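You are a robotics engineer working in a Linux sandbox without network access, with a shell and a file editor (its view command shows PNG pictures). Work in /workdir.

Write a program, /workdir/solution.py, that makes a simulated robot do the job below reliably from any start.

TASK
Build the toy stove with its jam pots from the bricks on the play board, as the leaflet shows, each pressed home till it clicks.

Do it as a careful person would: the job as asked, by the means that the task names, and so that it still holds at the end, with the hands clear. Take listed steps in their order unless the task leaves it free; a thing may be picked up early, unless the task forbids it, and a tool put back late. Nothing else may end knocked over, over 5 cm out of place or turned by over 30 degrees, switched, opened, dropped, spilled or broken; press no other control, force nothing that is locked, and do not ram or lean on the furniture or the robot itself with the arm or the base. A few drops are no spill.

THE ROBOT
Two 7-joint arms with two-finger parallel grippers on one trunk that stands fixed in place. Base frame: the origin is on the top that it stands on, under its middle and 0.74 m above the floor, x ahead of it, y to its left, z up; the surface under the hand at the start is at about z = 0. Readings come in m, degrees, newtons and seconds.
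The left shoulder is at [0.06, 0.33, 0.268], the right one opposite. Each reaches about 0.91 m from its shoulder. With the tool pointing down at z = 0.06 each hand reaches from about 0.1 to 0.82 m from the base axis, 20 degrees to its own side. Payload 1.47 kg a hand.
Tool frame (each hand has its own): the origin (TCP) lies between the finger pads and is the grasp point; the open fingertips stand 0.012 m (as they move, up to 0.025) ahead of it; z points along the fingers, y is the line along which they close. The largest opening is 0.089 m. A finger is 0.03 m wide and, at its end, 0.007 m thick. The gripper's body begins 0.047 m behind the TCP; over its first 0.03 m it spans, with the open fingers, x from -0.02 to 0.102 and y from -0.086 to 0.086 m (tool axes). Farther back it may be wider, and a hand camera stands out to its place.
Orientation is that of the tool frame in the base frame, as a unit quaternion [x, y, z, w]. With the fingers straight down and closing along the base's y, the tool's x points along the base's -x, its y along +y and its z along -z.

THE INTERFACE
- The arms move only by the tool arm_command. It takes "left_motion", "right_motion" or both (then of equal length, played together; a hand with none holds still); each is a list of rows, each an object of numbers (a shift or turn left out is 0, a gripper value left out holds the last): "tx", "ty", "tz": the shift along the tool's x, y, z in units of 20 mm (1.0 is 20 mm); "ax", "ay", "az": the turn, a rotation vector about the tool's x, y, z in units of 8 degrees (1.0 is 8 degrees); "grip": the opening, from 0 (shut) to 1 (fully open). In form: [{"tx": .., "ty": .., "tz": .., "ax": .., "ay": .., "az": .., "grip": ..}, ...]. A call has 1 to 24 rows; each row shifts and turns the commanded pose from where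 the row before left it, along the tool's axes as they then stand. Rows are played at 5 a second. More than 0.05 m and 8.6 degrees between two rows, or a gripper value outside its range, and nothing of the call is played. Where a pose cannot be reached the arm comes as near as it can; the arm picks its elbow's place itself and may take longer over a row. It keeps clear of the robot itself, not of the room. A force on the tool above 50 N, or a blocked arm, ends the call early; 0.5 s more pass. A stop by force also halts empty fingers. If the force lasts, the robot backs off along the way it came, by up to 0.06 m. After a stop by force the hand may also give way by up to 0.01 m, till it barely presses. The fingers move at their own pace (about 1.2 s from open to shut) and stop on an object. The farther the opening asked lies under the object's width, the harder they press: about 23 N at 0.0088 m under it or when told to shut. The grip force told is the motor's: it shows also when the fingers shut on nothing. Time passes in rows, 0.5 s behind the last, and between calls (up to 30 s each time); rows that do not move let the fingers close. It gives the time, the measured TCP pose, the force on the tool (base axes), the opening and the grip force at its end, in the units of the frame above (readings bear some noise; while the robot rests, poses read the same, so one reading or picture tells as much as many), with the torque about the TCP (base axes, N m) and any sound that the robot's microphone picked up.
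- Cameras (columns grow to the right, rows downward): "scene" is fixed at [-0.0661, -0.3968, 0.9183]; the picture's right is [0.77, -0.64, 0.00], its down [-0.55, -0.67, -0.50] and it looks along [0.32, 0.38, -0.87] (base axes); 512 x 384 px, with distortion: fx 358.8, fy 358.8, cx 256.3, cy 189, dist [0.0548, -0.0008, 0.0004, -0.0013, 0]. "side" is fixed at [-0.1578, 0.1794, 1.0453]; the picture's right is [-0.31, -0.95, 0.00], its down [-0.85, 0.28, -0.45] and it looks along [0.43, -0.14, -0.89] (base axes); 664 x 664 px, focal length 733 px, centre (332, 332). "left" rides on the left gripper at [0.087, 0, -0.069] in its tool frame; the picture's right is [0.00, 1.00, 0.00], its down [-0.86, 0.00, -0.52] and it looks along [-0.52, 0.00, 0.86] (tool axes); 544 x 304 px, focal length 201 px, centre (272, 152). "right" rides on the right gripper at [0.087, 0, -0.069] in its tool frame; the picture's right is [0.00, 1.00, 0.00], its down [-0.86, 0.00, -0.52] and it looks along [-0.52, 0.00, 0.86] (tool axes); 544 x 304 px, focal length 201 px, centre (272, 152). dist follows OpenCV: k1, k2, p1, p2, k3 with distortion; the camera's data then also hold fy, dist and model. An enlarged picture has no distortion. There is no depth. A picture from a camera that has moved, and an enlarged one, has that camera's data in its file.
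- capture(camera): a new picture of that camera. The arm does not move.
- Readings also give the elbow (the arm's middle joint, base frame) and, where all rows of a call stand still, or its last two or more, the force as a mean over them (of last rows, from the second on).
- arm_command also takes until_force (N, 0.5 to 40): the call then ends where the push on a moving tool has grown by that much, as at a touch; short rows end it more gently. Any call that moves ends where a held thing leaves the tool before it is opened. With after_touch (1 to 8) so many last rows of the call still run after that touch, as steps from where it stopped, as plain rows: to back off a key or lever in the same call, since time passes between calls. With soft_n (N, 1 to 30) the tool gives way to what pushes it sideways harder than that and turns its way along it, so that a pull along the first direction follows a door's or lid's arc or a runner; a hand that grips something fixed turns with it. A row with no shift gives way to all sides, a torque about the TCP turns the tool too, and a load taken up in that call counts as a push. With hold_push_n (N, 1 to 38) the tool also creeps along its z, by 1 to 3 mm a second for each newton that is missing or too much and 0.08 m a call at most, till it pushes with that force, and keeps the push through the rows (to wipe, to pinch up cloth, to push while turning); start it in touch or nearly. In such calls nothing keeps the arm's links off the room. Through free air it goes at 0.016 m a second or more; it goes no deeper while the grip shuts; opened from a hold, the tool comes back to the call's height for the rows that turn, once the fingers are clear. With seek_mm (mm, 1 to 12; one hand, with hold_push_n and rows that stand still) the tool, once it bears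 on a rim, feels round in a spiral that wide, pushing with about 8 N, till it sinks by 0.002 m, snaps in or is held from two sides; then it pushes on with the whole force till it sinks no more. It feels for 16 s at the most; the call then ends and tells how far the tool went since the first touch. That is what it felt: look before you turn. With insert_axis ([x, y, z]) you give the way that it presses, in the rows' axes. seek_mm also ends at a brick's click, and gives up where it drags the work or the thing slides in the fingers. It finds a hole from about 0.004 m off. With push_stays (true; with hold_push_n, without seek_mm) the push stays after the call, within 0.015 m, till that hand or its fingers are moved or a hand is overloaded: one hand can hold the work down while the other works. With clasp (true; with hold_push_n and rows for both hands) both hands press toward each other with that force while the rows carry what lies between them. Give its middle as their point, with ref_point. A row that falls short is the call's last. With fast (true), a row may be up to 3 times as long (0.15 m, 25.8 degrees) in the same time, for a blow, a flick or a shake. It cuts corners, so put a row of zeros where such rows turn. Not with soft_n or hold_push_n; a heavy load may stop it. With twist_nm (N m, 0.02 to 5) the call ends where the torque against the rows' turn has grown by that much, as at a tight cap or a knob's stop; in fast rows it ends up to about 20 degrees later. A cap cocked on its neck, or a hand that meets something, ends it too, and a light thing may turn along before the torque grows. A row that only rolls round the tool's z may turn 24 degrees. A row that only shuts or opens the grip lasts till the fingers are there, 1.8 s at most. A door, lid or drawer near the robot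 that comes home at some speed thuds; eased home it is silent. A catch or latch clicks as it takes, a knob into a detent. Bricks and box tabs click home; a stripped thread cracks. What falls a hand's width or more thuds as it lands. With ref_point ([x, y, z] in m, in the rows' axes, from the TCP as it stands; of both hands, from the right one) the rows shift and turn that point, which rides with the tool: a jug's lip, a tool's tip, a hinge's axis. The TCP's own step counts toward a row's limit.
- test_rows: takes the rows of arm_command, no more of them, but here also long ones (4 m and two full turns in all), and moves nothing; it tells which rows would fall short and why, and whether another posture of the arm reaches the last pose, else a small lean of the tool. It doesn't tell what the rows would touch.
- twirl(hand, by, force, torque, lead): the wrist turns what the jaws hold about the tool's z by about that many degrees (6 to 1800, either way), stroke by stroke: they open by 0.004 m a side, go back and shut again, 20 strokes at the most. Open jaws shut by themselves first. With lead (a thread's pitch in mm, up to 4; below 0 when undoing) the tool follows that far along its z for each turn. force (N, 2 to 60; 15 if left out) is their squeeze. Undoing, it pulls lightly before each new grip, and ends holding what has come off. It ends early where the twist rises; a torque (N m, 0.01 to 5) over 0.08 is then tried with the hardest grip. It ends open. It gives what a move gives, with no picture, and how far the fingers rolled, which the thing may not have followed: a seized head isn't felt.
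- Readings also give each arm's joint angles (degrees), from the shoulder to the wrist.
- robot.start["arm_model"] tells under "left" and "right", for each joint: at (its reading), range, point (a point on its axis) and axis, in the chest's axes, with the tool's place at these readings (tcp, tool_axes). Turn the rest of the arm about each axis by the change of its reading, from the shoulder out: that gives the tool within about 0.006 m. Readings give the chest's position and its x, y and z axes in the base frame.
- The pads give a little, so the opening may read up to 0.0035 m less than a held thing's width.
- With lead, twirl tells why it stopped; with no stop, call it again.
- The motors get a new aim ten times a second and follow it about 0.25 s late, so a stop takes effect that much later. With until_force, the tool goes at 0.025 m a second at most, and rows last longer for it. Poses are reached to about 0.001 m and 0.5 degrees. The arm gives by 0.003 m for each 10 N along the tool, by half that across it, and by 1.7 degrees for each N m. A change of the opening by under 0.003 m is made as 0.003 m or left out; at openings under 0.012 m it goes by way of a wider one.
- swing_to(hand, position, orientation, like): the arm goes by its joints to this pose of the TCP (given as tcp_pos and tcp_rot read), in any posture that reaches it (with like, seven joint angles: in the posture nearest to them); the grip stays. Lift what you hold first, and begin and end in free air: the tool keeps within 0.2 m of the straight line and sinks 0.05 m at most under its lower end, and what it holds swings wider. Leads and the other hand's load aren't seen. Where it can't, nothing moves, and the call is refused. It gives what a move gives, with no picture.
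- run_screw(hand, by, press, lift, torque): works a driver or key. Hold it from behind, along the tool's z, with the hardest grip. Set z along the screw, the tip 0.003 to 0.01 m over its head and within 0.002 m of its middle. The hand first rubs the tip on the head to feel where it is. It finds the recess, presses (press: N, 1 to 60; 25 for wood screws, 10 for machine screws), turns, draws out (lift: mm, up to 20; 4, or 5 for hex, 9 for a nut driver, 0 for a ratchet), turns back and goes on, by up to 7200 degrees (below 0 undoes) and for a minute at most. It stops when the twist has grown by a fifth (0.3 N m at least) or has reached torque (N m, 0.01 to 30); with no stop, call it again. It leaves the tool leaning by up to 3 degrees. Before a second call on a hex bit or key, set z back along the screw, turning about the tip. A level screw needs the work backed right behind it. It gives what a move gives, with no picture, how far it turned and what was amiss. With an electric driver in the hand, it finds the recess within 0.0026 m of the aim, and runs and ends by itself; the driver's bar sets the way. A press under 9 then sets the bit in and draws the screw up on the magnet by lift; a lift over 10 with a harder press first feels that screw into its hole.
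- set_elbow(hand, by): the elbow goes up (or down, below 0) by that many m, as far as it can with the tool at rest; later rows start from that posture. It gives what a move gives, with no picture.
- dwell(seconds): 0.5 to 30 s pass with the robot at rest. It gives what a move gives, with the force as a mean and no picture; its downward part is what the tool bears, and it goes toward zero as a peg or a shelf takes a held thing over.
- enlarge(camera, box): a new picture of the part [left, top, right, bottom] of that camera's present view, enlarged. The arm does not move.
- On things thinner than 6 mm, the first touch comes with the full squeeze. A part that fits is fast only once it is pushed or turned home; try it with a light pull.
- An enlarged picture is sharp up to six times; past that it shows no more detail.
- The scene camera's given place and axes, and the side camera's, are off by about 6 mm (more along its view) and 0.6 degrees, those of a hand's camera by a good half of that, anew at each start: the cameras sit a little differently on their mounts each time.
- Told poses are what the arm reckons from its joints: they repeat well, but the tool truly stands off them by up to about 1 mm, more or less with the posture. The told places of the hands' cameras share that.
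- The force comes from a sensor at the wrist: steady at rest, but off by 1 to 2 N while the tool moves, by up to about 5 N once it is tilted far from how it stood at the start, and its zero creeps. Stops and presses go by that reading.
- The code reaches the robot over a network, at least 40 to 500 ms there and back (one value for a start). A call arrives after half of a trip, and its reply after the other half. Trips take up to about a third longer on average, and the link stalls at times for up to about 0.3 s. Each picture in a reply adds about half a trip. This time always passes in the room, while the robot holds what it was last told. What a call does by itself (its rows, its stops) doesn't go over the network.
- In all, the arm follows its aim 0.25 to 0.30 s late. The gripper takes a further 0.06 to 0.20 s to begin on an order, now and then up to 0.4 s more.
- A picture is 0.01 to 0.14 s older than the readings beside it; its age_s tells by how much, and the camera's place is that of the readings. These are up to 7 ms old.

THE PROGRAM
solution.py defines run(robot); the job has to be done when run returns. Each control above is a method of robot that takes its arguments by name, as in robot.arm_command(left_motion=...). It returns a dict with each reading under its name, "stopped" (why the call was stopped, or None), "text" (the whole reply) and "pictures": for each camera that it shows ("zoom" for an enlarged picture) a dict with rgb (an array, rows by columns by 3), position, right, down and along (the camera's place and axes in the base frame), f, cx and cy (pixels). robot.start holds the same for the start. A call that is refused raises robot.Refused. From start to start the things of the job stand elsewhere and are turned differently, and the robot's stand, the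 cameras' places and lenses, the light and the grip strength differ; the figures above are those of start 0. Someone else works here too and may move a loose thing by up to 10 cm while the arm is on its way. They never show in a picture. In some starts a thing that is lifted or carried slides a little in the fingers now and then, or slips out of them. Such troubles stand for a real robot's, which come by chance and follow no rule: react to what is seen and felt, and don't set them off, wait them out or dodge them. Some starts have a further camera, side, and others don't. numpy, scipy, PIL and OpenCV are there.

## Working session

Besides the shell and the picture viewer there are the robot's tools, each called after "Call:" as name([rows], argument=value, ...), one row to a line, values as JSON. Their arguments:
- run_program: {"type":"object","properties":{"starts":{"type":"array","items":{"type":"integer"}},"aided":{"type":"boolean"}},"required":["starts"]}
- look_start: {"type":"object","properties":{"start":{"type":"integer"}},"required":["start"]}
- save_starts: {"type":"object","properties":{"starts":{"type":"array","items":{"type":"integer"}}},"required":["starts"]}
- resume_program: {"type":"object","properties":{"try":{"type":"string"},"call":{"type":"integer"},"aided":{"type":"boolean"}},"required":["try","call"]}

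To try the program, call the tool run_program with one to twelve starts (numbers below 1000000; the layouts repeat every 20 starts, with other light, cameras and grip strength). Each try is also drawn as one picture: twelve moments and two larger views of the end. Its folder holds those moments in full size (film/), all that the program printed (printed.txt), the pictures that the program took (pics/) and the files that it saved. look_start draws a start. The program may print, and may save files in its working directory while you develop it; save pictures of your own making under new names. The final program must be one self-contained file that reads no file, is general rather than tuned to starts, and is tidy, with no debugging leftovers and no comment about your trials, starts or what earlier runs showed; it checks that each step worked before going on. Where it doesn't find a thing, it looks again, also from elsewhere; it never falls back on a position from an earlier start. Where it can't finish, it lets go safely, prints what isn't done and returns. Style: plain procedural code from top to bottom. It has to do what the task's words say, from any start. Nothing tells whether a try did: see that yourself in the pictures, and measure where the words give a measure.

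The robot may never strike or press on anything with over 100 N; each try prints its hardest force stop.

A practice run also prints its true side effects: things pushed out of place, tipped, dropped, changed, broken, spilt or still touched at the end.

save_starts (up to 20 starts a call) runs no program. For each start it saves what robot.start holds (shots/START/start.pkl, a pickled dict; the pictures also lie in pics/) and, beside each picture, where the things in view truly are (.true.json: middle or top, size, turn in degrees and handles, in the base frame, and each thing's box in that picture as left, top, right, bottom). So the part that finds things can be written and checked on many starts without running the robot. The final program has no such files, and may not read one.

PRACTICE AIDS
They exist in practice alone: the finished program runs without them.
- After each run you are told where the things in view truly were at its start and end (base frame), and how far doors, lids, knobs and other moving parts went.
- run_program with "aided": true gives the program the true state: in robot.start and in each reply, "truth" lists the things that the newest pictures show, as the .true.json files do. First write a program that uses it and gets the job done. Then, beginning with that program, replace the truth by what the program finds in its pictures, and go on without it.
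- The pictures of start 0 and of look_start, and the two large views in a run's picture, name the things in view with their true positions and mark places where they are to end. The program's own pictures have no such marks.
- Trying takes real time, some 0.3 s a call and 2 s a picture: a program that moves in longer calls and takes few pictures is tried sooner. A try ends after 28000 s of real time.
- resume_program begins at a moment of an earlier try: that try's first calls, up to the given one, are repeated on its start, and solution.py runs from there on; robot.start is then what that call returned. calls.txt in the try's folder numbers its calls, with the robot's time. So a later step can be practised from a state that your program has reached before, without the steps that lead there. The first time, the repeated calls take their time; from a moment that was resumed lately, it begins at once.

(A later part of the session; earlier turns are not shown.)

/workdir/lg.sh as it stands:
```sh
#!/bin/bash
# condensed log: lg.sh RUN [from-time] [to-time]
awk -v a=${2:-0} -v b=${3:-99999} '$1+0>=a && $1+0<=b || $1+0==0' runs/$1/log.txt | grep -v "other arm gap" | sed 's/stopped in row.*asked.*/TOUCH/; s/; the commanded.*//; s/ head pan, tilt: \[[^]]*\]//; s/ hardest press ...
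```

```bash
cd /workdir && python3 rep.py $(ls runs | grep ^035_) 2>&1 | cut -c1-220 | head -220
```

```text
== 035_start43
 206.6 MISSING [] 16
206.6  1 black 2x3 brick: [l R 4.3] [l d 2.0] e0.3 click@18 p0.(q.75)
266.1  2 white 2x3 brick: [l d 2.4] e0.3 click@22 p0.(q.90)
300.1  3 white 2x3 brick: [l d 2.1] e0.3 click@18 p0.2(q.83)
333.3  4 orange 2x3 brick: [l d 2.7] e0.4 click@22 p-0.(q.77)
370.6  5 white 2x3 brick: [l d 2.5] doubt [l d 2.5] e0.4 click@18 p0.2(q.89)
443.3  6 white 2x3 brick: [l d 4.8] e0.4 click@18 p0.(q.80)
486.6  7 grey 3x3 plate: [r d 5.0] e0.3 click@26 p-0.4(q.75)
532.1  8 grey 3x3 plate: [r d 5.5] e0.4 miss-1.3 hold(-1,-0,3|0,5,0 q0.71) sits [0.4 0.1 1. ] [ 0. 4.3 -180. ] p1.8(q.72) TIPS click@27 p-0.1(q.73)
590.3  9 white 1x6 brick: [l R 6.0] [l d 2.0] e0.4 click@18 p-0.1(q.88)
653.4 10 purple round bri: [r d 4.1] e0.6 click@18 p-0.5(q.66)
694.5 11 blue round bri: [l d 2.6] e0.5 click@13 p-0.4(q.65)
729.7 12 red round pla: [r d 9.8] e0.2 click@13 p-0.3(q.67)
768.4 13 blue round bri: [l R 6.1] [l d 1.9] e0.1 click@13 p-0.4(q.74)
833.7 14 yellow 1x2 brick: [l d 4.0] e0.5 click@13 p0.2(q.83)
866.3 15 black round pla: [r d 5.2] e0.3 miss0.1 sits [-0.4 0.3 0.4] [ -0.3 -0.5 -179.6] p-0.1(q.67) TIPS click@16 p-0.7(q.67)
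929.8 16 red small rou: [l d 3.3] e0.2 SEEK click@13 p-0.1(q.87)
== 035_start45
 147.7 MISSING [] 16
147.7  1 black 2x3 brick: [l d 2.4] e0.5 click@18 p-0.(q.63)
186.1  2 white 2x3 brick: [l d 2.4] e0.4 click@18 p0.2(q.87)
217.7  3 white 2x3 brick: [l d 2.2] e0.2 click@18 p0.3(q.80)
248.4  4 orange 2x3 brick: [r d 2.2] e0.4 click@18 p-0.2(q.76)
282.1  5 white 2x3 brick: [l d 2.6] e0.4 click@22 p0.1(q.82)
317.9  6 white 2x3 brick: [l R 4.1] [l d 2.4] e0.4 click@18 p-0.(q.76)
368.8  7 grey 3x3 plate: [r d 4.5] e0.0 click@26 p-0.6(q.75)
410.1  8 grey 3x3 plate: [r d 4.5] e0.3 click@26 p0.(q.72)
455.1  9 white 1x6 brick: [r d 3.1] e0.4 click@18 p0.2(q.81)
483.9 10 purple round bri: [r R 7.7] [r d 2.4] e0.9 click@13 p-0.(q.75)
547.7 11 blue round bri: [l d 2.6] e0.3 click@13 p0.(q.69)
589.3 12 red round pla: [r d 8.1] e0.2 click@13 p-0.2(q.76)
630.7 13 blue round bri: [l d 4.4] e0.3 click@18 p-0.2(q.74)
670.3 14 yellow 1x2 brick: [l d 4.1] e0.2 click@13 p0.3(q.77)
703.5 15 black round pla: [r d 2.8] e0.4 miss0.5 sits [ 0.4 -0.1 0.4] [ -0.8 -0.4 -179.9] p0.4(q.68) TIPS click@16 p-0.3(q.69)
759.4 16 red small rou: [l d 3.3] e0.2 click@13 p-0.2(q.83)
== 035_start46
 184.2 MISSING [] 16
184.2  1 black 2x3 brick: [l R 4.2] [l d 2.0] e0.6 click@18 p-0.1(q.67)
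247.7  2 white 2x3 brick: [l d 2.4] hold(0,0,-2|0,0,0 q0.78) e0.0 click@22 p0.2(q.86)
291.3  3 white 2x3 brick: [l d 2.2] e0.6 click@18 p0.1(q.80)
331.1  4 orange 2x3 brick: [r d 2.8] doubt [r d 2.5] e0.9 click@18 p-0.(q.82)
406.1  5 white 2x3 brick: [l d 3.3] e0.2 click@13 p0.(q.84)
445.0  6 white 2x3 brick: [l R 4.1] [l d 2.2] e0.4 click@18 p0.(q.72)
501.7  7 grey 3x3 plate: [l d 4.5] e0.3 click@26 p-0.1(q.79)
537.2  8 grey 3x3 plate: [r d 4.9] e0.5 click@26 p-0.1(q.82)
578.8  9 white 1x6 brick: [r d 3.7] e0.2 click@18 p0.2(q.87)
615.5 10 purple round bri: [r R 4.2] [l d 2.9] e0.4 click@13 p-0.4(q.66)
680.5 11 blue round bri: [l d 2.4] e0.5 click@13 p-0.4(q.73)
713.5 12 red round pla: [l d 5.0] hold(1,0,1|0,0,-4 q0.80) e0.8 click@13 p-0.4(q.70)
757.2 13 blue round bri: [l d 2.0] e0.6 click@13 p-0.3(q.67)
796.0 14 yellow 1x2 brick: [l d 5.2] e0.5 click@13 p0.1(q.76)
836.7 15 black round pla: [r d 3.0] e0.4 click@22 p-0.3(q.74)
882.3 16 red small rou: [l d 3.4] hold(1,-1,-4|-0,-0,-0 q0.75) e0.1 click@13 p0.1(q.81)
== 035_start47
 193.2 MISSING [] 16
193.2  1 black 2x3 brick: [l d 3.3] e0.5 click@18 p0.(q.68)
231.3  2 white 2x3 brick: [l R 2.0] [r d 4.4] e0.3 click@22 p0.3(q.88)
297.4  3 white 2x3 brick: [l d 3.0] e0.3 click@18 p0.4(q.85)
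333.4  4 orange 2x3 brick: [l R 5.6] [l d 3.1] e0.6 click@18 p0.(q.84)
387.9  5 white 2x3 brick: [l d 4.8] doubt [l d 4.8] e0.5 click@13 p0.(q.86)
470.8  6 white 2x3 brick: [l d 3.3] e0.2 click@18 p-0.1(q.74)
504.9  7 grey 3x3 plate: [r d 6.3] e0.4 miss-0.4 sits [-0.1 0. 0.1] [ -0.4 0.1 179.9] p0.(q.77) TIPS click@22 p-0.3(q.75)
570.5  8 grey 3x3 plate: [r d 5.8] e0.3 click@26 p-0.1(q.80)
608.8  9 white 1x6 brick: [l d 5.2] e0.4 click@18 p0.(q.82)
646.7 10 purple round bri: [r d 4.7] e0.1 click@13 p-0.4(q.70)
690.9 11 blue round bri: [l d 3.7] e0.4 click@18 p-0.4(q.70)
731.7 12 red round pla: [r R 9.1] [l d 5.6] e0.3 click@18 p-0.2(q.72)
794.1 13 blue round bri: [l d 3.3] e0.2 click@13 p-0.2(q.71)
831.9 14 yellow 1x2 brick: [l d 7.0] e0.1 click@13 p-0.(q.77)
863.8 15 black round pla: [r d 7.0] hold(-2,2,-2|-0,-0,0 q0.83) e0.8 click@13 p-0.4(q.72)
906.4 16 red small rou: [l d 6.2] e0.4 click@22 p-0.1(q.71)
== 035_start48
 182.6 MISSING [] 16
182.6  1 black 2x3 brick: [l d 2.2] e0.4 click@13 p-0.1(q.76)
222.5  2 white 2x3 brick: [r d 2.4] hold(0,1,-3|2,-0,0 q0.83) e0.8 click@18 p0.1(q.89)
272.1  3 white 2x3 brick: [l d 2.4] e0.4 click@18 p0.2(q.87)
312.8  4 orange 2x3 brick: [l d 2.0] e0.3 click@18 p-0.(q.75)
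346.2  5 white 2x3 brick: [l d 2.4] hold(-0,-0,-2|0,0,0 q0.83) e0.3 click@13 p0.2(q.87)
380.5  6 white 2x3 brick: [l d 2.2] e0.5 click@18 p0.1(q.79)
417.3  7 grey 3x3 plate: [r d 4.5] e0.0 miss-4. hold(0,0,6|1,-0,-0 q0.80) sits [0.3 0.1 2.4] [ 0.3 -0. -90. ] p2.3(q.77) TIPS click@27 p-0.3(q.79)
488.2  8 grey 3x3 plate: [r d 4.5] e0.5 miss-3.3 hold(0,0,6|0,0,-0 q0.79) sits [0.3 0.1 2.5] [ 0.1 0.4 -89.9] p2.4(q.82) TIPS click@27 p-0.(q.83)
558.8  9 white 1x6 brick: [r d 2.0] e0.3 click@18 p-0.(q.89)
598.9 10 purple round bri: [r R 4.6] [r d 2.4] e0.4 click@13 p0.2(q.77)
670.2 11 blue round bri: [l d 5.0] e0.3 click@13 p-0.3(q.74)
720.4 12 red round pla: [r d 5.9] e0.2 click@13 p-0.2(q.80)
765.3 13 blue round bri: [l R 5.8] NOWAY [l R 8.1] NOWAY [r R 9.5] short short short NOWAY short short short NOWAY short short short NOWAY short short short NOWAY short short short NOWAY short short short NOWAY short sho
899.8 14 yellow 1x2 brick: [r R 35.4] [r R 6.7] [r d 3.9] hold(-1,-1,0|-4,-0,-0 q0.82) e0.5 click@13 p0.(q.87)
1004.4 15 black round pla: [r R 7.4] [r d 2.7] e0.8 miss-3.6 hold(-0,0,4|-1,0,-0 q0.62) sits [-0.2 0.8 1. ] [-0.7 0.2 0.1] p0.1(q.70) TIPS click@16 p-0.5(q.71)
1092.1 16 red small rou: [l d 4.2] e0.4 click@13 p-0.(q.77)
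== 035_start49
 196.5 MISSING [] 16
196.5  1 black 2x3 brick: [l d 2.3] e0.6 click@18 p-0.1(q.67)
248.3  2 white 2x3 brick: [l d 2.4] hold(-0,1,-2|1,0,0 q0.83) e0.5 click@13 p0.(q.87)
290.2  3 white 2x3 brick: [l d 2.7] e0.6 click@22 p0.2(q.80)
336.6  4 orange 2x3 brick: [r d 2.2] e0.5 click@18 p-0.2(q.66)
390.6  5 white 2x3 brick: [l d 3.4] e0.3 click@18 p0.1(q.79)
444.4  6 white 2x3 brick: [l d 5.8] e0.4 click@18 p-0.3(q.81)
497.5  7 grey 3x3 plate: [r d 4.5] e0.4 click@26 p-0.5(q.67)
559.4  8 grey 3x3 plate: [r R 9.4] [r d 4.6] e0.4 click@26 p-0.(q.69)
640.4  9 white 1x6 brick: [r d 2.6] e0.3 click@18 p-0.(q.79)
682.9 10 purple round bri: [r d 5.1] e0.4 click@13 p-0.2(q.66)
729.8 11 blue round bri: [r d 2.4] e0.3 click@13 p-0.4(q.59)
773.1 12 red round pla: [r d 4.3] e0.3 click@13 p-0.3(q.60)
818.0 13 blue round bri: [l d 2.7] e0.1 click@18 p-0.5(q.72)
870.8 14 yellow 1x2 brick: [r d 5.8] e0.5 click@13 p0.3(q.74)
932.2 15 black round pla: [r R 8.5] hold(-2,-0,-0|0,0,0 q0.71) [r d 2.6] e0.7 click@22 p-0.5(q.63)
1018.5 16 red small rou: [l d 5.2] e0.4 SEEK click@13 p-0.1(q.82)
== 035_start50
 161.5 MISSING [] 16
161.5  1 black 2x3 brick: [l d 2.5] e0.6 click@18 p-0.1(q.69)
199.8  2 white 2x3 brick: [l d 2.4] e0.7 click@18 p-0.1(q.87)
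232.4  3 white 2x3 brick: [l d 2.4] e0.1 click@18 p0.4(q.76)
260.9  4 orange 2x3 brick: [r d 2.2] e0.6 click@22 p-0.1(q.83)
297.4  5 white 2x3 brick: [l d 2.6] e1.1 click@18 p-0.1(q.78)
335.8  6 white 2x3 brick: [l d 3.5] e0.3 click@18 p-0.3(q.73)
368.1  7 grey 3x3 plate: [r d 4.5] doubt [r d 4.3] e0.3 miss-1.1 sits [-0. 0.1 0.4] [ 0.6 -0.5 -0. ] p-0.(q.78) TIPS click@22 p-0.4(q.80)
461.3  8 grey 3x3 plate: [r d 4.6] e0.3 miss1.3 sits [0.4 0. 2.2] [ -0.4 1.2 180. ] p2.4(q.81) TIPS click@27 p0.1(q.81)
512.8  9 white 1x6 brick: [r R 4.9] [r d 2.2] e0.8 click@18 p0.1(q.88)
568.8 10 purple round bri: [r d 5.0] e0.5 click@13 p-0.3(q.75)
605.4 11 blue round bri: [r d 2.4] e0.2 click@18 p-0.4(q.74)
643.2 12 red round pla: [r d 5.8] e0.5 click@18 p-0.1(q.78)
673.2 13 blue round bri: [l d 5.1] e0.4 click@13 p-0.3(q.71)
709.8 14 yellow 1x2 brick: [l d 4.2] e0.6 click@13 p-0.(q.70)
744.3 15 black round pla: [r R 6.3] [r d 2.6] e0.6 click@26 p-0.3(q.70)
810.8 16 red small rou: [l d 5.1] e0.5 SEEK click@13 p0.(q.77)
== 035_start52
 165.0 MISSING [] 16
165.0  1 black 2x3 brick: [r R 5.4] [r R 5.4] STOP( the held thing left the tool; the commanded @184.3) LOST [r R 34.7] hold(-1,-2,2|-1,0,-0 q0.87) [l R 6.6] [l d 2.1] e0.1 click@18 p-0.(q.72)
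320.4  2 white 2x3 brick: [l d 2.4] e0.5 click@18 p0.(q.87)
357.5  3 white 2x3 brick: [l d 2.2] e0.2 click@18 p0.2(q.86)
396.0  4 orange 2x3 brick: [r R 4.1] [r d 2.2] e0.4 click@18 p-0.1(q.80)
464.6  5 white 2x3 brick: [l d 3.5] e0.2 click@18 p-0.1(q.87)
507.2  6 white 2x3 brick: [l d 5.3] e0.1 click@18 p-0.1(q.80)
553.0  7 grey 3x3 plate: [l d 4.3] e0.2 click@26 p0.2(q.82)
595.4  8 grey 3x3 plate: [r d 4.7] e0.4 click@26 p0.1(q.81)
642.0  9 white 1x6 brick: [r R 5.0] [l d 2.3] e0.7 click@22 p0.(q.86)
714.5 10 purple round bri: [r d 3.2] e0.6 click@13 p0.1(q.80)
757.7 11 blue round bri: [l d 2.6] e0.6 click@18 p0.2(q.80)
803.8 12 red round pla: [r d 4.7] hold(1,0,-0|0,1,6 q0.82) e0.5 click@13 p-0.4(q.69)
853.1 13 blue round bri: [r d 2.3] e0.5 click@13 p-0.2(q.72)
896.3 14 yellow 1x2 brick: [l d 4.3] e0.2 click@13 p0.1(q.82)
938.6 15 black round pla: [r d 5.7] e0.5 click@13 p-0.4(q.67)
981.4 16 red small rou: [l d 3.2] e0.4 click@13 p-0.1(q.87)
== 035_start53
 221.6 MISSING [] 16
221.6  1 black 2x3 brick: [l R 5.2] hold(0,0,-2|0,-2,-0 q0.79) [l d 3.2] e0.2 click@13 p-0.(q.61)
276.2  2 white 2x3 brick: [l R 2.0] [r d 4.3] e0.3 SEEK click@13 pop+click@18 p0.2(q.84)
355.4  3 white 2x3 brick: [l d 2.9] e0.3 click@13 p0.2(q.79)
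397.0  4 orange 2x3 brick: [l d 3.2] e0.1 click@18 p-0.1(q.79)
427.6  5 white 2x3 brick: [l d 4.2] e0.3 click@13 p0.(q.78)
464.5  6 white 2x3 brick: [l R 6.6] [l d 2.9] e0.5 click@13 p-0.1(q.76)
533.0  7 grey 3x3 plate: [r d 6.0] e0.5 miss0.2 sits [-0.1 0.1 0.3] [ -0.9 -0.1 -90. ] p0.1(q.80) TIPS click@27 p-0.3(q.78)
598.1  8 grey 3x3 plate: [l d 5.4] e0.4 click@26 p-0.3(q.74)
639.9  9 white 1x6 brick: [r d 3.8] e0.4 click@22 p-0.1(q.84)
678.6 10 purple round bri: [l d 5.9] short short NOWAY [r d 7.2] e0.4 click@13 p-0.3(q.73)
714.6 11 blue round bri: [l d 3.7] e0.4 click@13 p-0.3(q.76)
751.5 12 red round pla: [r d 5.8] e0.5 click@13 p-0.1(q.75)
785.3 13 blue round bri: [l d 3.1] e0.3 click@13 p-0.5(q.63)
820.8 14 yellow 1x2 brick: [l d 3.9] e0.3 click@13 p0.3(q.79)
852.2 15 black round pla: [r R 7.0] [r d 3.8] e0.1 click@22 p-0.5(q.68)
920.6 16 red small rou: [l d 5.9] doubt [l d 5.7] e0.4 SEEK click@13 p-0.2(q.75)
== 035_start54
 186.7 MISSING [] 16
186.7  1 black 2x3 brick: [r d 4.6] hold(2,0,-2|-0,-0,-0 q0.73) e0.2 click@18 p-0.1(q.72)
227.6  2 white 2x3 brick: [l d 2.8] e0.8 click@13 p0.(q.90)
279.5  3 white 2x3 brick: [l d 2.1] e0.2 click@13 p0.3(q.90)
322.8  4 orange 2x3 brick: [l d 4.4] e0.4 click@22 p-0.(q.86)
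367.8  5 white 2x3 brick: [l d 3.6] e0.2 click@13 p0.(q.89)
413.3  6 white 2x3 brick: [l d 4.4] e0.3 click@13 p-0.1(q.79)
458.0  7 grey 3x3 plate: [r d 5.3] e0.5 click@26 p-0.2(q.72)
509.0  8 grey 3x3 plate: [r d 4.6] e0.2 click@26 p0.(q.83)
554.2  9 white 1x6 brick: [r d 2.4] e0.4 click@18 p-0.(q.87)
588.4 10 purple round bri: [r d 7.9] e0.4 click@13 p-0.2(q.70)
628.3 11 blue round bri: [l d 2.5] e0.3 click@13 p0.3(q.73)
672.6 12 red round pla: [r d 5.3] e0.1 click@18 p-0.2(q.75)
716.5 13 blue round bri: [l R 4.3] doubt [l d 3.4] e0.5 click@13 p-0.2(q.70)
776.7 14 yellow 1x2 brick: [l R 5.0] [r d 4.2] e0.4 click@13 p0.2(q.86)
850.9 15 black round pla: [r d 2.6] e0.1 click@22 p-0.4(q.69)
897.5 16 red small rou: [l R 4.4] [l d 2.8] e0.4 SEEK click@13 p0.1(q.75)
== 035_start55
 244.6 MISSING [] 16
244.6  1 black 2x3 brick: [l R 5.5] hold(-7,-1,0|-0,0,0 q0.62) [l d 2.5] e0.6 click@18 p-0.1(q.74)
328.1  2 white 2x3 brick: [l d 2.5] e0.2 click@13 p-0.(q.90)
379.8  3 white 2x3 brick: [l d 2.1] e0.4 click@18 p0.4(q.90)
428.2  4 orange 2x3 brick: [l d 2.0] e0.5 click@18 p-0.1(q.84)
474.9  5 white 2x3 brick: [l d 2.5] e0.6 click@13 p0.1(q.90)
520.1  6 white 2x3 brick: [r d 5.7] e0.4 click@18 p0.1(q.78)
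582.2  7 grey 3x3 plate: [r d 4.8] e0.3 miss-2.4 hold(0,0,3|1,0,-0 q0.75) sits [0.4 0.1 1.2] [ 0. 0.3 -90. ] p1.4(q.67) TIPS click@22 p-0.1(q.76)
654.8  8 grey 3x3 plate: [r d 4.9] e0.2 click@26 p0.1(q.80)
702.1  9 white 1x6 brick: [l d 3.7] e0.2 click@18 p0.1(q.88)
757.9 10 purple round bri: [l R 5.7] [l d 2.8] e0.3 click@13 p-0.5(q.76)
829.1 11 blue round bri: [l d 2.4] e0.3 click@13 p-0.3(q.77)
872.4 12 red round pla: [r d 5.0] e0.4 click@13 p-0.4(q.72)
925.9 13 blue round bri: [l d 2.1] e0.4 click@13 p-0.3(q.77)
977.5 14 yellow 1x2 brick: [l d 4.3] e0.6 click@13 p0.2(q.85)
1031.3 15 black round pla: [r d 3.2] e0.2 click@26 p-0.2(q.68)
1087.5 16 red small rou: [l R 5.1] [l d 3.0] e0.3 click@13 p0.(q.81)
== 035_start56
 139.1 MISSING [] 16
139.1  1 black 2x3 brick: [l d 3.3] e0.3 click@22 p-0.1(q.77)
175.8  2 white 2x3 brick: [l d 2.4] doubt [l d 2.5] e0.3 click@18 p-0.(q.89)
233.7  3 white 2x3 brick: [l d 2.2] e0.4 click@18 p0.2(q.86)
265.6  4 orange 2x3 brick: [l d 2.3] e0.5 SEEK click@22 p-0.1(q.84)
316.1  5 white 2x3 brick: [l d 2.5] e0.7 click@18 p-0.1(q.86)
346.7  6 white 2x3 brick: [l d 2.9] e0.3 click@18 p0.2(q.83)
378.4  7 grey 3x3 plate: [r d 4.7] e0.3 miss-3.7 hold(0,0,4|1,0,0 q0.77) sits [0.5 0.2 0.4] [ 1. 0.1 -89.9] p0.6(q.78) TIPS click@22 p-0.2(q.77)
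436.8  8 grey 3x3 plate: [r d 5.1] e0.2 miss-2.8 hold(-0,-0,3|1,0,0 q0.77) sits [0.4 0.1 0.6] [ 1.3 -0.2 90. ] p0.7(q.82) TIPS click@22 p-0.(q.82)
488.8  9 white 1x6 brick: [r d 2.1] e0.5 click@18 p-0.1(q.87)
522.9 10 purple round bri: [r d 2.8] e0.2 click@13 p0.3(q.76)
556.8 11 blue round bri: [l d 4.3] e0.6 click@13 p-0.(q.78)
596.4 12 red round pla: [r R 9.8] [l d 4.5] e1.0 click@13 p-0.3(q.73)
661.3 13 blue round bri: [l d 6.7] e0.1 click@13 p-0.2(q.77)
700.7 14 yellow 1x2 brick: [l d 4.0] e0.2 click@13 p0.3(q.83)
737.3 15 black round pla: [r d 2.8] e0.1 click@26 p-0.4(q.71)
777.4 16 red small rou: [l d 3.2] e0.5 SEEK click@13 p0.1(q.86)
```

```bash
cd /workdir && W=220 ./lg.sh 035_start48 765 1010 | cut -c1-220 | head -150
```

```text
 765.3 > r 3 [250.1 42.9 150.3] yaw -28.6 lean 10.3 F [0.2, 0.7, -0.1] w 39.2 0
 765.3 picture 104 right zoom 2.1
 765.3 plate [276.3 8.7 6.6] [ -0.1 0. -88.8] q 0.81 outline 0.000
 765.3 proud [-0. 0. -0.2] [-0.2 -0.4 -0.1] q 0.80
 765.3 STEP 13 ('blue', 'round brick', 5, 1, 0.064, 0)
 765.3 plan left RELAY blue cost 5.88 tool [ 10.8 220.9 30. ] [ 180. 24. -133.2] H [ 3. 0. 31.5] [180. -24. 180.]
 774.4 > r 22 [ 306.8 -311.9 250.5] yaw 179.9 lean 0.3 F [-0.2, 0.6, 0.5] w 39.2 0
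 774.4 elbow [-0.12 -0.32 0.505] off 0.023 room 0.349
 774.4 no way to [ -5.9 203.2 84.8] [ 180. 24. -133.2]
 774.4 plan left RELAY blue cost 8.15 tool [ 8. 225.3 30.2] [ 180. 35. -163.2] H [ 9. -0. 30.6] [-160.7 -29.8 144.8]
 774.4 no way to [-25. 215.4 79.3] [ 180. 35. -163.2]
 774.4 plan right RELAY blue cost 9.53 tool [ 28.1 218.6 30.2] [180. 35. -43.2] H [ 5.7 0. 32.9] [145. -0. -90.]
 785.1 > r 21 [ 54.5 195.2 76.7] yaw 136.9 lean 34.7 F [-0.5, 0.5, -0.2] w 39.2 0
 785.1 elbow [ 0.175 -0.209 0.514] off 0.101 room 0.460
 786.6 lifted [ 0.122 -0.201 0.529] off 0.045 [ 52. 20. 35. 130. 55. 20. 76.]
 786.6 picture 105 right zoom 3.5
 786.6 found blue round brick [ 19. 230.8 0. ] [ 0. 0. 46.6] raw z -0.3 m 0.81 [-0.79 -0.65 -0.17 -1.53]
 786.6 again [2.7 0.8 0. ] [ 0. 0. -0.2]
 788.4 > r 2 [ 45.7 205.3 61.8] yaw 136.4 lean 35.1 F [-0.3, 0.4, 0.4] w 39.2 0
 791.2 > r 10 {'until_force': 6} [ 30.1 220.5 31. ] yaw 136.4 lean 35.2 F [-0.1, 0.4, -0.1] w 39.2 0
 792.6 > r 1 [ 30.2 220.4 31. ] yaw 136.5 lean 34.6 F [0.0, 0.5, 0.3] w 31.7 23
 793.8 > r 2 [ 34.3 216.1 59.8] yaw 136.5 lean 34.6 F [0.1, 0.9, 0.5] w 31.7 23
 795.1 > r 3 [ 39.7 210.8 98.4] yaw 136.5 lean 34.6 F [0.1, 0.6, -0.2] w 31.7 23 right hand out of reach, approached as far as the arm can: row 2 (row 2: the arm would meet the other arm; short by 0.033 m and 0.
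 795.1 picture 106 right zoom 3.2
 795.1 hold [ 0.4 0.2 -0.1] [ 0.2 0.2 -0.1] q 0.80 H [ 5.4 -0.3 34.2] [145. -0.1 -90. ]
 795.1 test_rows: right hand would fall short: row 1.. (row 1: the arm would meet the other arm; short by 0.064 m and 0.0 degrees; another posture of the arm reaches the last pose)
 795.1 test_rows: right hand would fall short: row 1.. (row 1: the arm would meet the other arm; short by 0.064 m and 0.0 degrees; another posture of the arm reaches the last pose)
 795.1 test_rows: right hand would fall short: row 1.. (row 1: the arm would meet the other arm; short by 0.094 m and 0.0 degrees; another posture of the arm reaches the last pose)
 795.1 no way to [397.7 -19.2 62.1] [-179.9 35. -90. ]
 798.2 > r 2 [ 40.8 210.5 99. ] yaw 136.5 lean 34.6 F [0.2, 0.5, 0.0] w 31.7 23 right hand out of reach, approached as far as the arm can: row 1 (row 1: the arm would meet the other arm; short by 0.039 m and 0.
 798.2 picture 107 right zoom 3.2
 798.2 hold [-0.1 0.6 0.3] [ 0. -0. 0.2] q 0.80 H [ 4.8 -0.2 34.3] [145.1 -0.2 -90.2]
 798.2 test_rows: right hand would fall short: row 1.. (row 1: the arm would meet the other arm; short by 0.034 m and 0.0 degrees; another posture of the arm reaches the last pose)
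 798.2 test_rows: right hand would fall short: row 1.. (row 1: the arm would meet the other arm; short by 0.064 m and 0.0 degrees; another posture of the arm reaches the last pose)
 798.2 test_rows: right hand would fall short: row 1.. (row 1: the arm would meet the other arm; short by 0.064 m and 0.0 degrees; another posture of the arm reaches the last pose)
 798.2 no way to [373.7 46.3 61.8] [-179.9 34.9 -60. ]
 801.2 > r 2 [ 40.7 210.5 99. ] yaw 136.5 lean 34.6 F [0.1, 0.4, 0.1] w 31.7 24 right hand out of reach, approached as far as the arm can: row 1 (row 1: the arm would meet the other arm; short by 0.04 m and 0.0
 801.2 picture 108 right zoom 3.2
 801.2 hold [ 0.1 -0.3 0. ] [-0. 0.1 -0.3] q 0.80 H [ 5. -0.3 34.1] [145. -0.1 -89.9]
 801.2 test_rows: right hand would fall short: row 1.. (row 1: the arm would meet the other arm; short by 0.034 m and 0.0 degrees; another posture of the arm reaches the last pose)
 801.2 test_rows: right hand would fall short: row 1.. (row 1: the arm would meet the other arm; short by 0.064 m and 0.0 degrees; another posture of the arm reaches the last pose)
 801.2 test_rows: right hand would fall short: row 1.. (row 1: the arm would meet the other arm; short by 0.064 m and 0.0 degrees; another posture of the arm reaches the last pose)
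 801.2 no way to [429.7 12.5 61.8] [-179.9 35. -90. ]
 804.2 > r 2 [ 40.7 210.6 99. ] yaw 136.5 lean 34.6 F [0.0, 0.2, 0.0] w 31.7 23 right hand out of reach, approached as far as the arm can: row 1 (row 1: the arm would meet the other arm; short by 0.04 m and 0.0
 804.2 picture 109 right zoom 3.2
 804.2 hold [-0.1 -0.1 0. ] [-0. -0. 0.4] q 0.78 H [ 5.1 -0.2 34. ] [145. -0.2 -90.2]
 804.2 test_rows: right hand would fall short: row 1.. (row 1: the arm would meet the other arm; short by 0.064 m and 0.0 degrees; another posture of the arm reaches the last pose)
 804.2 test_rows: right hand would fall short: row 1.. (row 1: the arm would meet the other arm; short by 0.064 m and 0.0 degrees; another posture of the arm reaches the last pose)
 804.2 test_rows: right hand would fall short: row 1.. (row 1: the arm would meet the other arm; short by 0.093 m and 0.0 degrees; another posture of the arm reaches the last pose)
 804.2 no way to [ 365.8 -115.4 61.8] [-179.9 35. -90. ]
 807.0 > r 2 [ 40.7 210.6 99. ] yaw 136.5 lean 34.6 F [0.0, 0.4, 0.1] w 31.7 23 right hand out of reach, approached as far as the arm can: row 1 (row 1: the arm would meet the other arm; short by 0.04 m and 0.0
 807.0 picture 110 right zoom 3.2
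 807.0 hold [ 0. -0. 0.] [ 0. -0.1 -0.1] q 0.79 H [ 5.1 -0.2 34. ] [145. -0.1 -90.2]
 807.0 test_rows: right hand would fall short: row 1.. (row 1: the arm would meet the other arm; short by 0.064 m and 0.0 degrees; another posture of the arm reaches the last pose)
 807.0 test_rows: right hand would fall short: row 1.. (row 1: the arm would meet the other arm; short by 0.064 m and 0.0 degrees; another posture of the arm reaches the last pose)
 807.0 test_rows: right hand would fall short: row 1.. (row 1: the arm would meet the other arm; short by 0.093 m and 0.0 degrees; another posture of the arm reaches the last pose)
 807.0 no way to [ 301.8 -115.3 61.8] [180. 35. -90.]
 810.0 > r 2 [ 40.7 210.5 99. ] yaw 136.5 lean 34.6 F [0.0, 0.5, 0.3] w 31.7 23 right hand out of reach, approached as far as the arm can: row 1 (row 1: the arm would meet the other arm; short by 0.04 m and 0.0
 810.0 picture 111 right zoom 3.2
 810.0 hold [0.1 0.1 0. ] [-0. 0.1 0.2] q 0.78 H [ 5. -0.3 34. ] [145. -0.3 -90.3]
 810.0 test_rows: right hand would fall short: row 1.. (row 1: the arm would meet the other arm; short by 0.064 m and 0.0 degrees; another posture of the arm reaches the last pose)
 810.0 test_rows: right hand would fall short: row 1.. (row 1: the arm would meet the other arm; short by 0.064 m and 0.0 degrees; another posture of the arm reaches the last pose)
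 810.0 test_rows: right hand would fall short: row 1.. (row 1: the arm would meet the other arm; short by 0.093 m and 0.0 degrees; another posture of the arm reaches the last pose)
 810.0 no way to [ 352.8 -188. 61.8] [-179.9 35. 150. ]
 812.9 > r 2 [ 40.7 210.6 99. ] yaw 136.5 lean 34.6 F [0.1, 0.5, 0.3] w 31.7 23 right hand out of reach, approached as far as the arm can: row 1 (row 1: the arm would meet the other arm; short by 0.04 m and 0.0
 812.9 test_rows: right hand would fall short: row 1 (row 1: the arm would meet the other arm; short by 0.034 m and 0.0 degrees; another posture of the arm reaches the last pose)
 812.9 test_rows: right hand would fall short: row 1 (row 1: the arm would meet the other arm; short by 0.034 m and 0.0 degrees; another posture of the arm reaches the last pose)
 812.9 test_rows: right hand would fall short: row 1.. (row 1: the arm would meet the other arm; short by 0.064 m and 0.0 degrees; another posture of the arm reaches the last pose)
 812.9 no way to [ 306. -312. 250.] [180. 0. -0.3]
 818.4 > r 24 {'until_force': 6} [ 39.4 211. 30.9] yaw 136.6 lean 34.9 F [-0.2, 0.0, 0.4] w 31.7 23 TOUCH
 819.8 > r 1 [ 40.2 210.5 31. ] yaw 136.4 lean 34.7 F [0.2, 0.3, 0.1] w 39.6 0
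 821.3 > r 3 [ 64.9 187. 79.6] yaw 136.4 lean 34.7 F [-0.4, 0.4, -0.1] w 39.6 0
 821.3 picture 112 right zoom 3.6
 821.3 found blue round brick [ 29.4 221.4 0. ] [ 0. 0. 46.7] raw z -0.3 m 0.82 [-0.81 -0.64 -0.17 -1.62]
 821.3 plan left RELAY blue cost 6.88 tool [ 39.8 211.6 30.2] [180. 35. -43.3] H [ 5.7 0. 32.9] [145. -0. -90.]
 829.6 > r 19 [ 306.9 -312.2 248.7] yaw 179.8 lean 0.3 F [0.3, 0.6, 0.1] w 39.6 0
 829.6 elbow [-0.112 -0.391 0.503] off 0.049 room 0.278
 830.7 lifted [-0.111 -0.391 0.504] off 0.049 [ 17. -48. -10. 151. -7. 76. 12.]
 834.9 > l 15 [ 64.6 188.4 79.6] yaw 136.7 lean 35.0 F [0.7, 0.6, -0.7] w 39.2 0
 834.9 elbow [-0.035 0.355 0.549] off 0.078 room 0.222
 836.1 lifted [-0.014 0.364 0.554] off 0.055 [ 42. -24. 27. 166. 24. 72. 6.]
 836.1 picture 113 left zoom 3.5
 836.1 found blue round brick [ 29.1 220.9 0. ] [ 0. 0. 46.8] raw z -0.3 m 0.80 [-0.74 -0.58 -0.16 -1.5 ]
 836.1 again [-0.6 -0.1 0. ] [0. 0. 0.1]
 837.9 > l 2 [ 56.1 195.3 62.8] yaw 136.9 lean 35.1 F [0.5, 0.5, -0.7] w 39.2 0
 840.7 > l 10 {'until_force': 6} [ 39.1 210.7 30.1] yaw 136.4 lean 34.7 F [0.7, 0.3, -0.7] w 39.2 0
 842.1 > l 1 [ 39.2 210.6 30.2] yaw 136.5 lean 34.6 F [0.7, 0.3, -0.3] w 31.7 23
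 843.3 > l 2 [ 43.8 206.1 59.7] yaw 136.6 lean 35.0 F [0.6, 0.4, -0.6] w 31.7 23
 844.8 > l 3 [ 54. 197.1 130.9] yaw 136.6 lean 35.0 F [0.7, 0.5, -0.8] w 31.7 23
 844.8 picture 114 left zoom 3.2
 844.8 hold [-1.2 0.4 0.1] [-0.4 -0.3 0.6] q 0.77 H [ 5.1 0.7 32.9] [144.9 -0.3 -90.9]
 851.0 > l 20 [340.7 137.5 60.9] yaw -119.7 lean 35.1 F [0.5, 0.1, 0.5] w 31.7 23
 851.0 elbow [0.121 0.312 0.559] off 0.002 room 0.265
 851.0 picture 115 left zoom 3.2
 851.0 hold [ 0.6 -1.6 -0.4] [-1.2 0.4 -0.5] q 0.75 H [ 6.7 0.1 32.4] [143.7 -0.3 -90.3]
 854.9 > l 7 {'until_force': 6} [340.9 135.7 36. ] yaw -119.6 lean 36.3 F [0.3, -0.4, 0.9] w 31.7 23
 856.2 > l 1 [340.9 135.8 36. ] yaw -119.6 lean 36.3 F [0.5, -0.2, 0.5] w 39.2 0
 857.6 > l 3 [358.5 167.2 84.7] yaw -119.6 lean 36.2 F [0.6, -0.2, 0.2] w 39.2 0
 857.6 picture 116 left zoom 3.5
 857.6 found blue round brick [333.3 122.8 6. ] [ 0. 0. 150.7] raw z 5.8 m 0.84 [-0.95 -0.88 -0.13 -1.69]
 857.6 plan left direct blue cost 1.99 tool [333.3 122.8 41.3] [180. 0. -89.3] H [ 0. 0. 35.3] [180. 0. 120.]
 865.8 > l 24 [333. 122.1 101.1] yaw 90.6 lean 0.3 F [0.3, 0.1, 0.4] w 39.2 0
 865.8 elbow [0.046 0.325 0.565] off 0.013 room 0.252
 865.8 picture 117 left zoom 3.6
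 865.8 found blue round brick [333.5 123. 6. ] [ 0. 0. 150.8] raw z 5.4 m 0.84 [-1.01 -0.88 -0.14 -1.65]
 865.8 again [-0.2 -0.3 0. ] [0. 0. 0.1]
 867.6 > l 2 [333.2 123.3 81.7] yaw 90.6 lean 0.3 F [0.5, -0.1, 0.3] w 39.2 0
 870.4 > l 10 {'until_force': 6} [333.6 123.1 40.9] yaw 91.1 lean 0.2 F [0.5, -0.1, 0.3] w 39.2 0
 871.9 > l 1 [333.5 123.1 40.8] yaw 91.1 lean 0.2 F [0.5, -0.2, 0.3] w 31.7 23
 873.1 > l 2 [334. 123.1 71.9] yaw 91.2 lean 0.3 F [0.6, -0.1, 0.1] w 31.7 23
 876.6 > l 12 [259.9 -23.3 145.6] yaw 31.3 lean 0.4 F [0.3, -0.3, 0.3] w 31.7 23
 876.6 elbow [0.063 0.304 0.565] off 0.010 room 0.273
 876.6 picture 118 left zoom 3.2
 876.6 hold [ 0.6 -0.4 -0.4] [0.3 0.2 0.2] q 0.78 H [-0.6 0.3 35.3] [-179.8 -0.3 120.1]
 876.6 picture 119 left zoom 2.1
 876.6 plate [275.9 8. 5.9] [ -0.1 0.1 -88.4] q 0.76 outline 0.000
 879.2 > l 2 [259.9 -25.1 141.6] yaw 31.3 lean 0.4 F [0.4, -0.1, 0.3] w 31.7 23
 881.3 > l 6 {'until_force': 6} [260.7 -25.5 119.8] yaw 31.9 lean 0.4 F [0.3, 0.0, 0.3] w 31.7 23
 881.3 picture 120 left zoom 2.0
 881.3 hold [-0.1 0.1 0.4] [ 0. 0.1 -0.1] q 0.72 H [-0.4 0.2 34.9] [-179.7 -0.4 120.2]
 881.3 plate [275.8 7.9 6.1] [ -0.2 -0. -88.4] q 0.74 outline 0.000
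 881.3 hover [0.5 0.2 8.4] [ -0.2 0.1 -179.9]
 883.5 > l 2 [261.4 -24.2 116.8] yaw 31.9 lean 0.4 F [0.8, -0.3, 0.3] w 31.7 23
 884.7 > l 2 [260.1 -25.2 118. ] yaw 31.9 lean 0.4 F [0.4, -0.1, 0.2] w 31.7 23
 885.9 > l 2 [259.9 -25.2 117.8] yaw 31.9 lean 0.7 F [0.7, 0.0, 0.1] w 31.7 23
 887.2 > l 2 [261.2 -24.5 117.8] yaw 31.9 lean 0.3 F [0.5, 0.1, 0.1] w 31.7 23
 888.4 > l 2 [259.8 -25.2 116.7] yaw 31.9 lean 0.3 F [0.5, -0.2, 0.2] w 31.7 23
 888.4 before [-0.4 0.7 5.2] [-0.1 0.2 0.1]
 890.1 > l 7 {'until_force': 4} [259.8 -25.1 114.4] yaw 31.8 lean 0.3 F [0.7, -0.2, 0.6] w 31.7 23 TOUCH
 891.9 > l 5 {'hold_push_n': 13} [259.9 -25.4 111.8] yaw 31.7 lean 0.6 F [-0.7, 0.0, 10.8] w 31.7 23
 893.7 > l 5 {'hold_push_n': 18} [260. -25.2 111. ] yaw 31.7 lean 0.5 F [1.1, -0.7, 15.3] w 31.7 23 heard: click
 895.6 > l 5 {'hold_push_n': 9} [260. -25.2 111. ] yaw 31.7 lean 0.5 F [1.4, -0.9, 9.8] w 31.7 23
 896.8 > l 2 [260. -25.1 111. ] yaw 31.7 lean 0.3 F [0.1, -0.1, 6.1] w 31.7 23
 896.8 after True [-0.2 0.5 -0.5] [-0.1 0.1 -0.2]
 898.4 > l 1 [259.9 -24.9 110.9] yaw 31.7 lean 0.3 F [0.7, -0.2, 0.5] w 39.6 0
 899.8 > l 3 [259.5 -24.5 157.9] yaw 31.7 lean 0.9 F [0.4, 0.0, 0.3] w 39.6 0
 899.8 picture 121 left zoom 2.1
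 899.8 plate [274.8 7.8 6.3] [ -0.2 -0. -88.4] q 0.77 outline 0.000
 899.8 proud [-0. 0. -0.4] [-0. 0.6 0.1] q 0.72
 899.8 STEP 14 ('yellow', '1x2 brick', 3, 3, 0.064, 0)
 899.8 plan right RELAY yellow cost 35.42 tool [503. 120.5 32.9] [179.6 0.2 153.7] H [-4.3 -0. 25. ] [-90. 0. 90.]
 905.7 > l 14 [288.6 224.6 218.3] yaw 125.9 lean 0.0 F [0.2, -0.1, 0.3] w 39.6 0
 905.7 elbow [-0.112 0.365 0.509] off 0.041 room 0.212
 906.8 lifted [-0.112 0.365 0.509] off 0.041 [ 14. -46. 9. 156. 7. 70. -36.]
 908.6 > l 5 [300.9 287. 235.1] yaw 155.0 lean 0.2 F [0.1, -0.3, 0.3] w 39.6 0
 908.6 elbow [-0.124 0.33 0.502] off 0.033 room 0.247
 910.4 > l 5 [304.6 349. 250.1] yaw -175.2 lean 0.2 F [0.2, -0.1, 0.6] w 39.6 0
 910.4 elbow [-0.119 0.293 0.503] off 0.023 room 0.284
 916.6 > r 24 [502.2 120.2 117.4] yaw -26.2 lean 0.5 F [-0.1, 0.3, 0.3] w 39.6 0
 917.9 > r 2 [502. 120. 92.] yaw -26.3 lean 0.5 F [0.3, 0.9, 0.0] w 39.6 0
```

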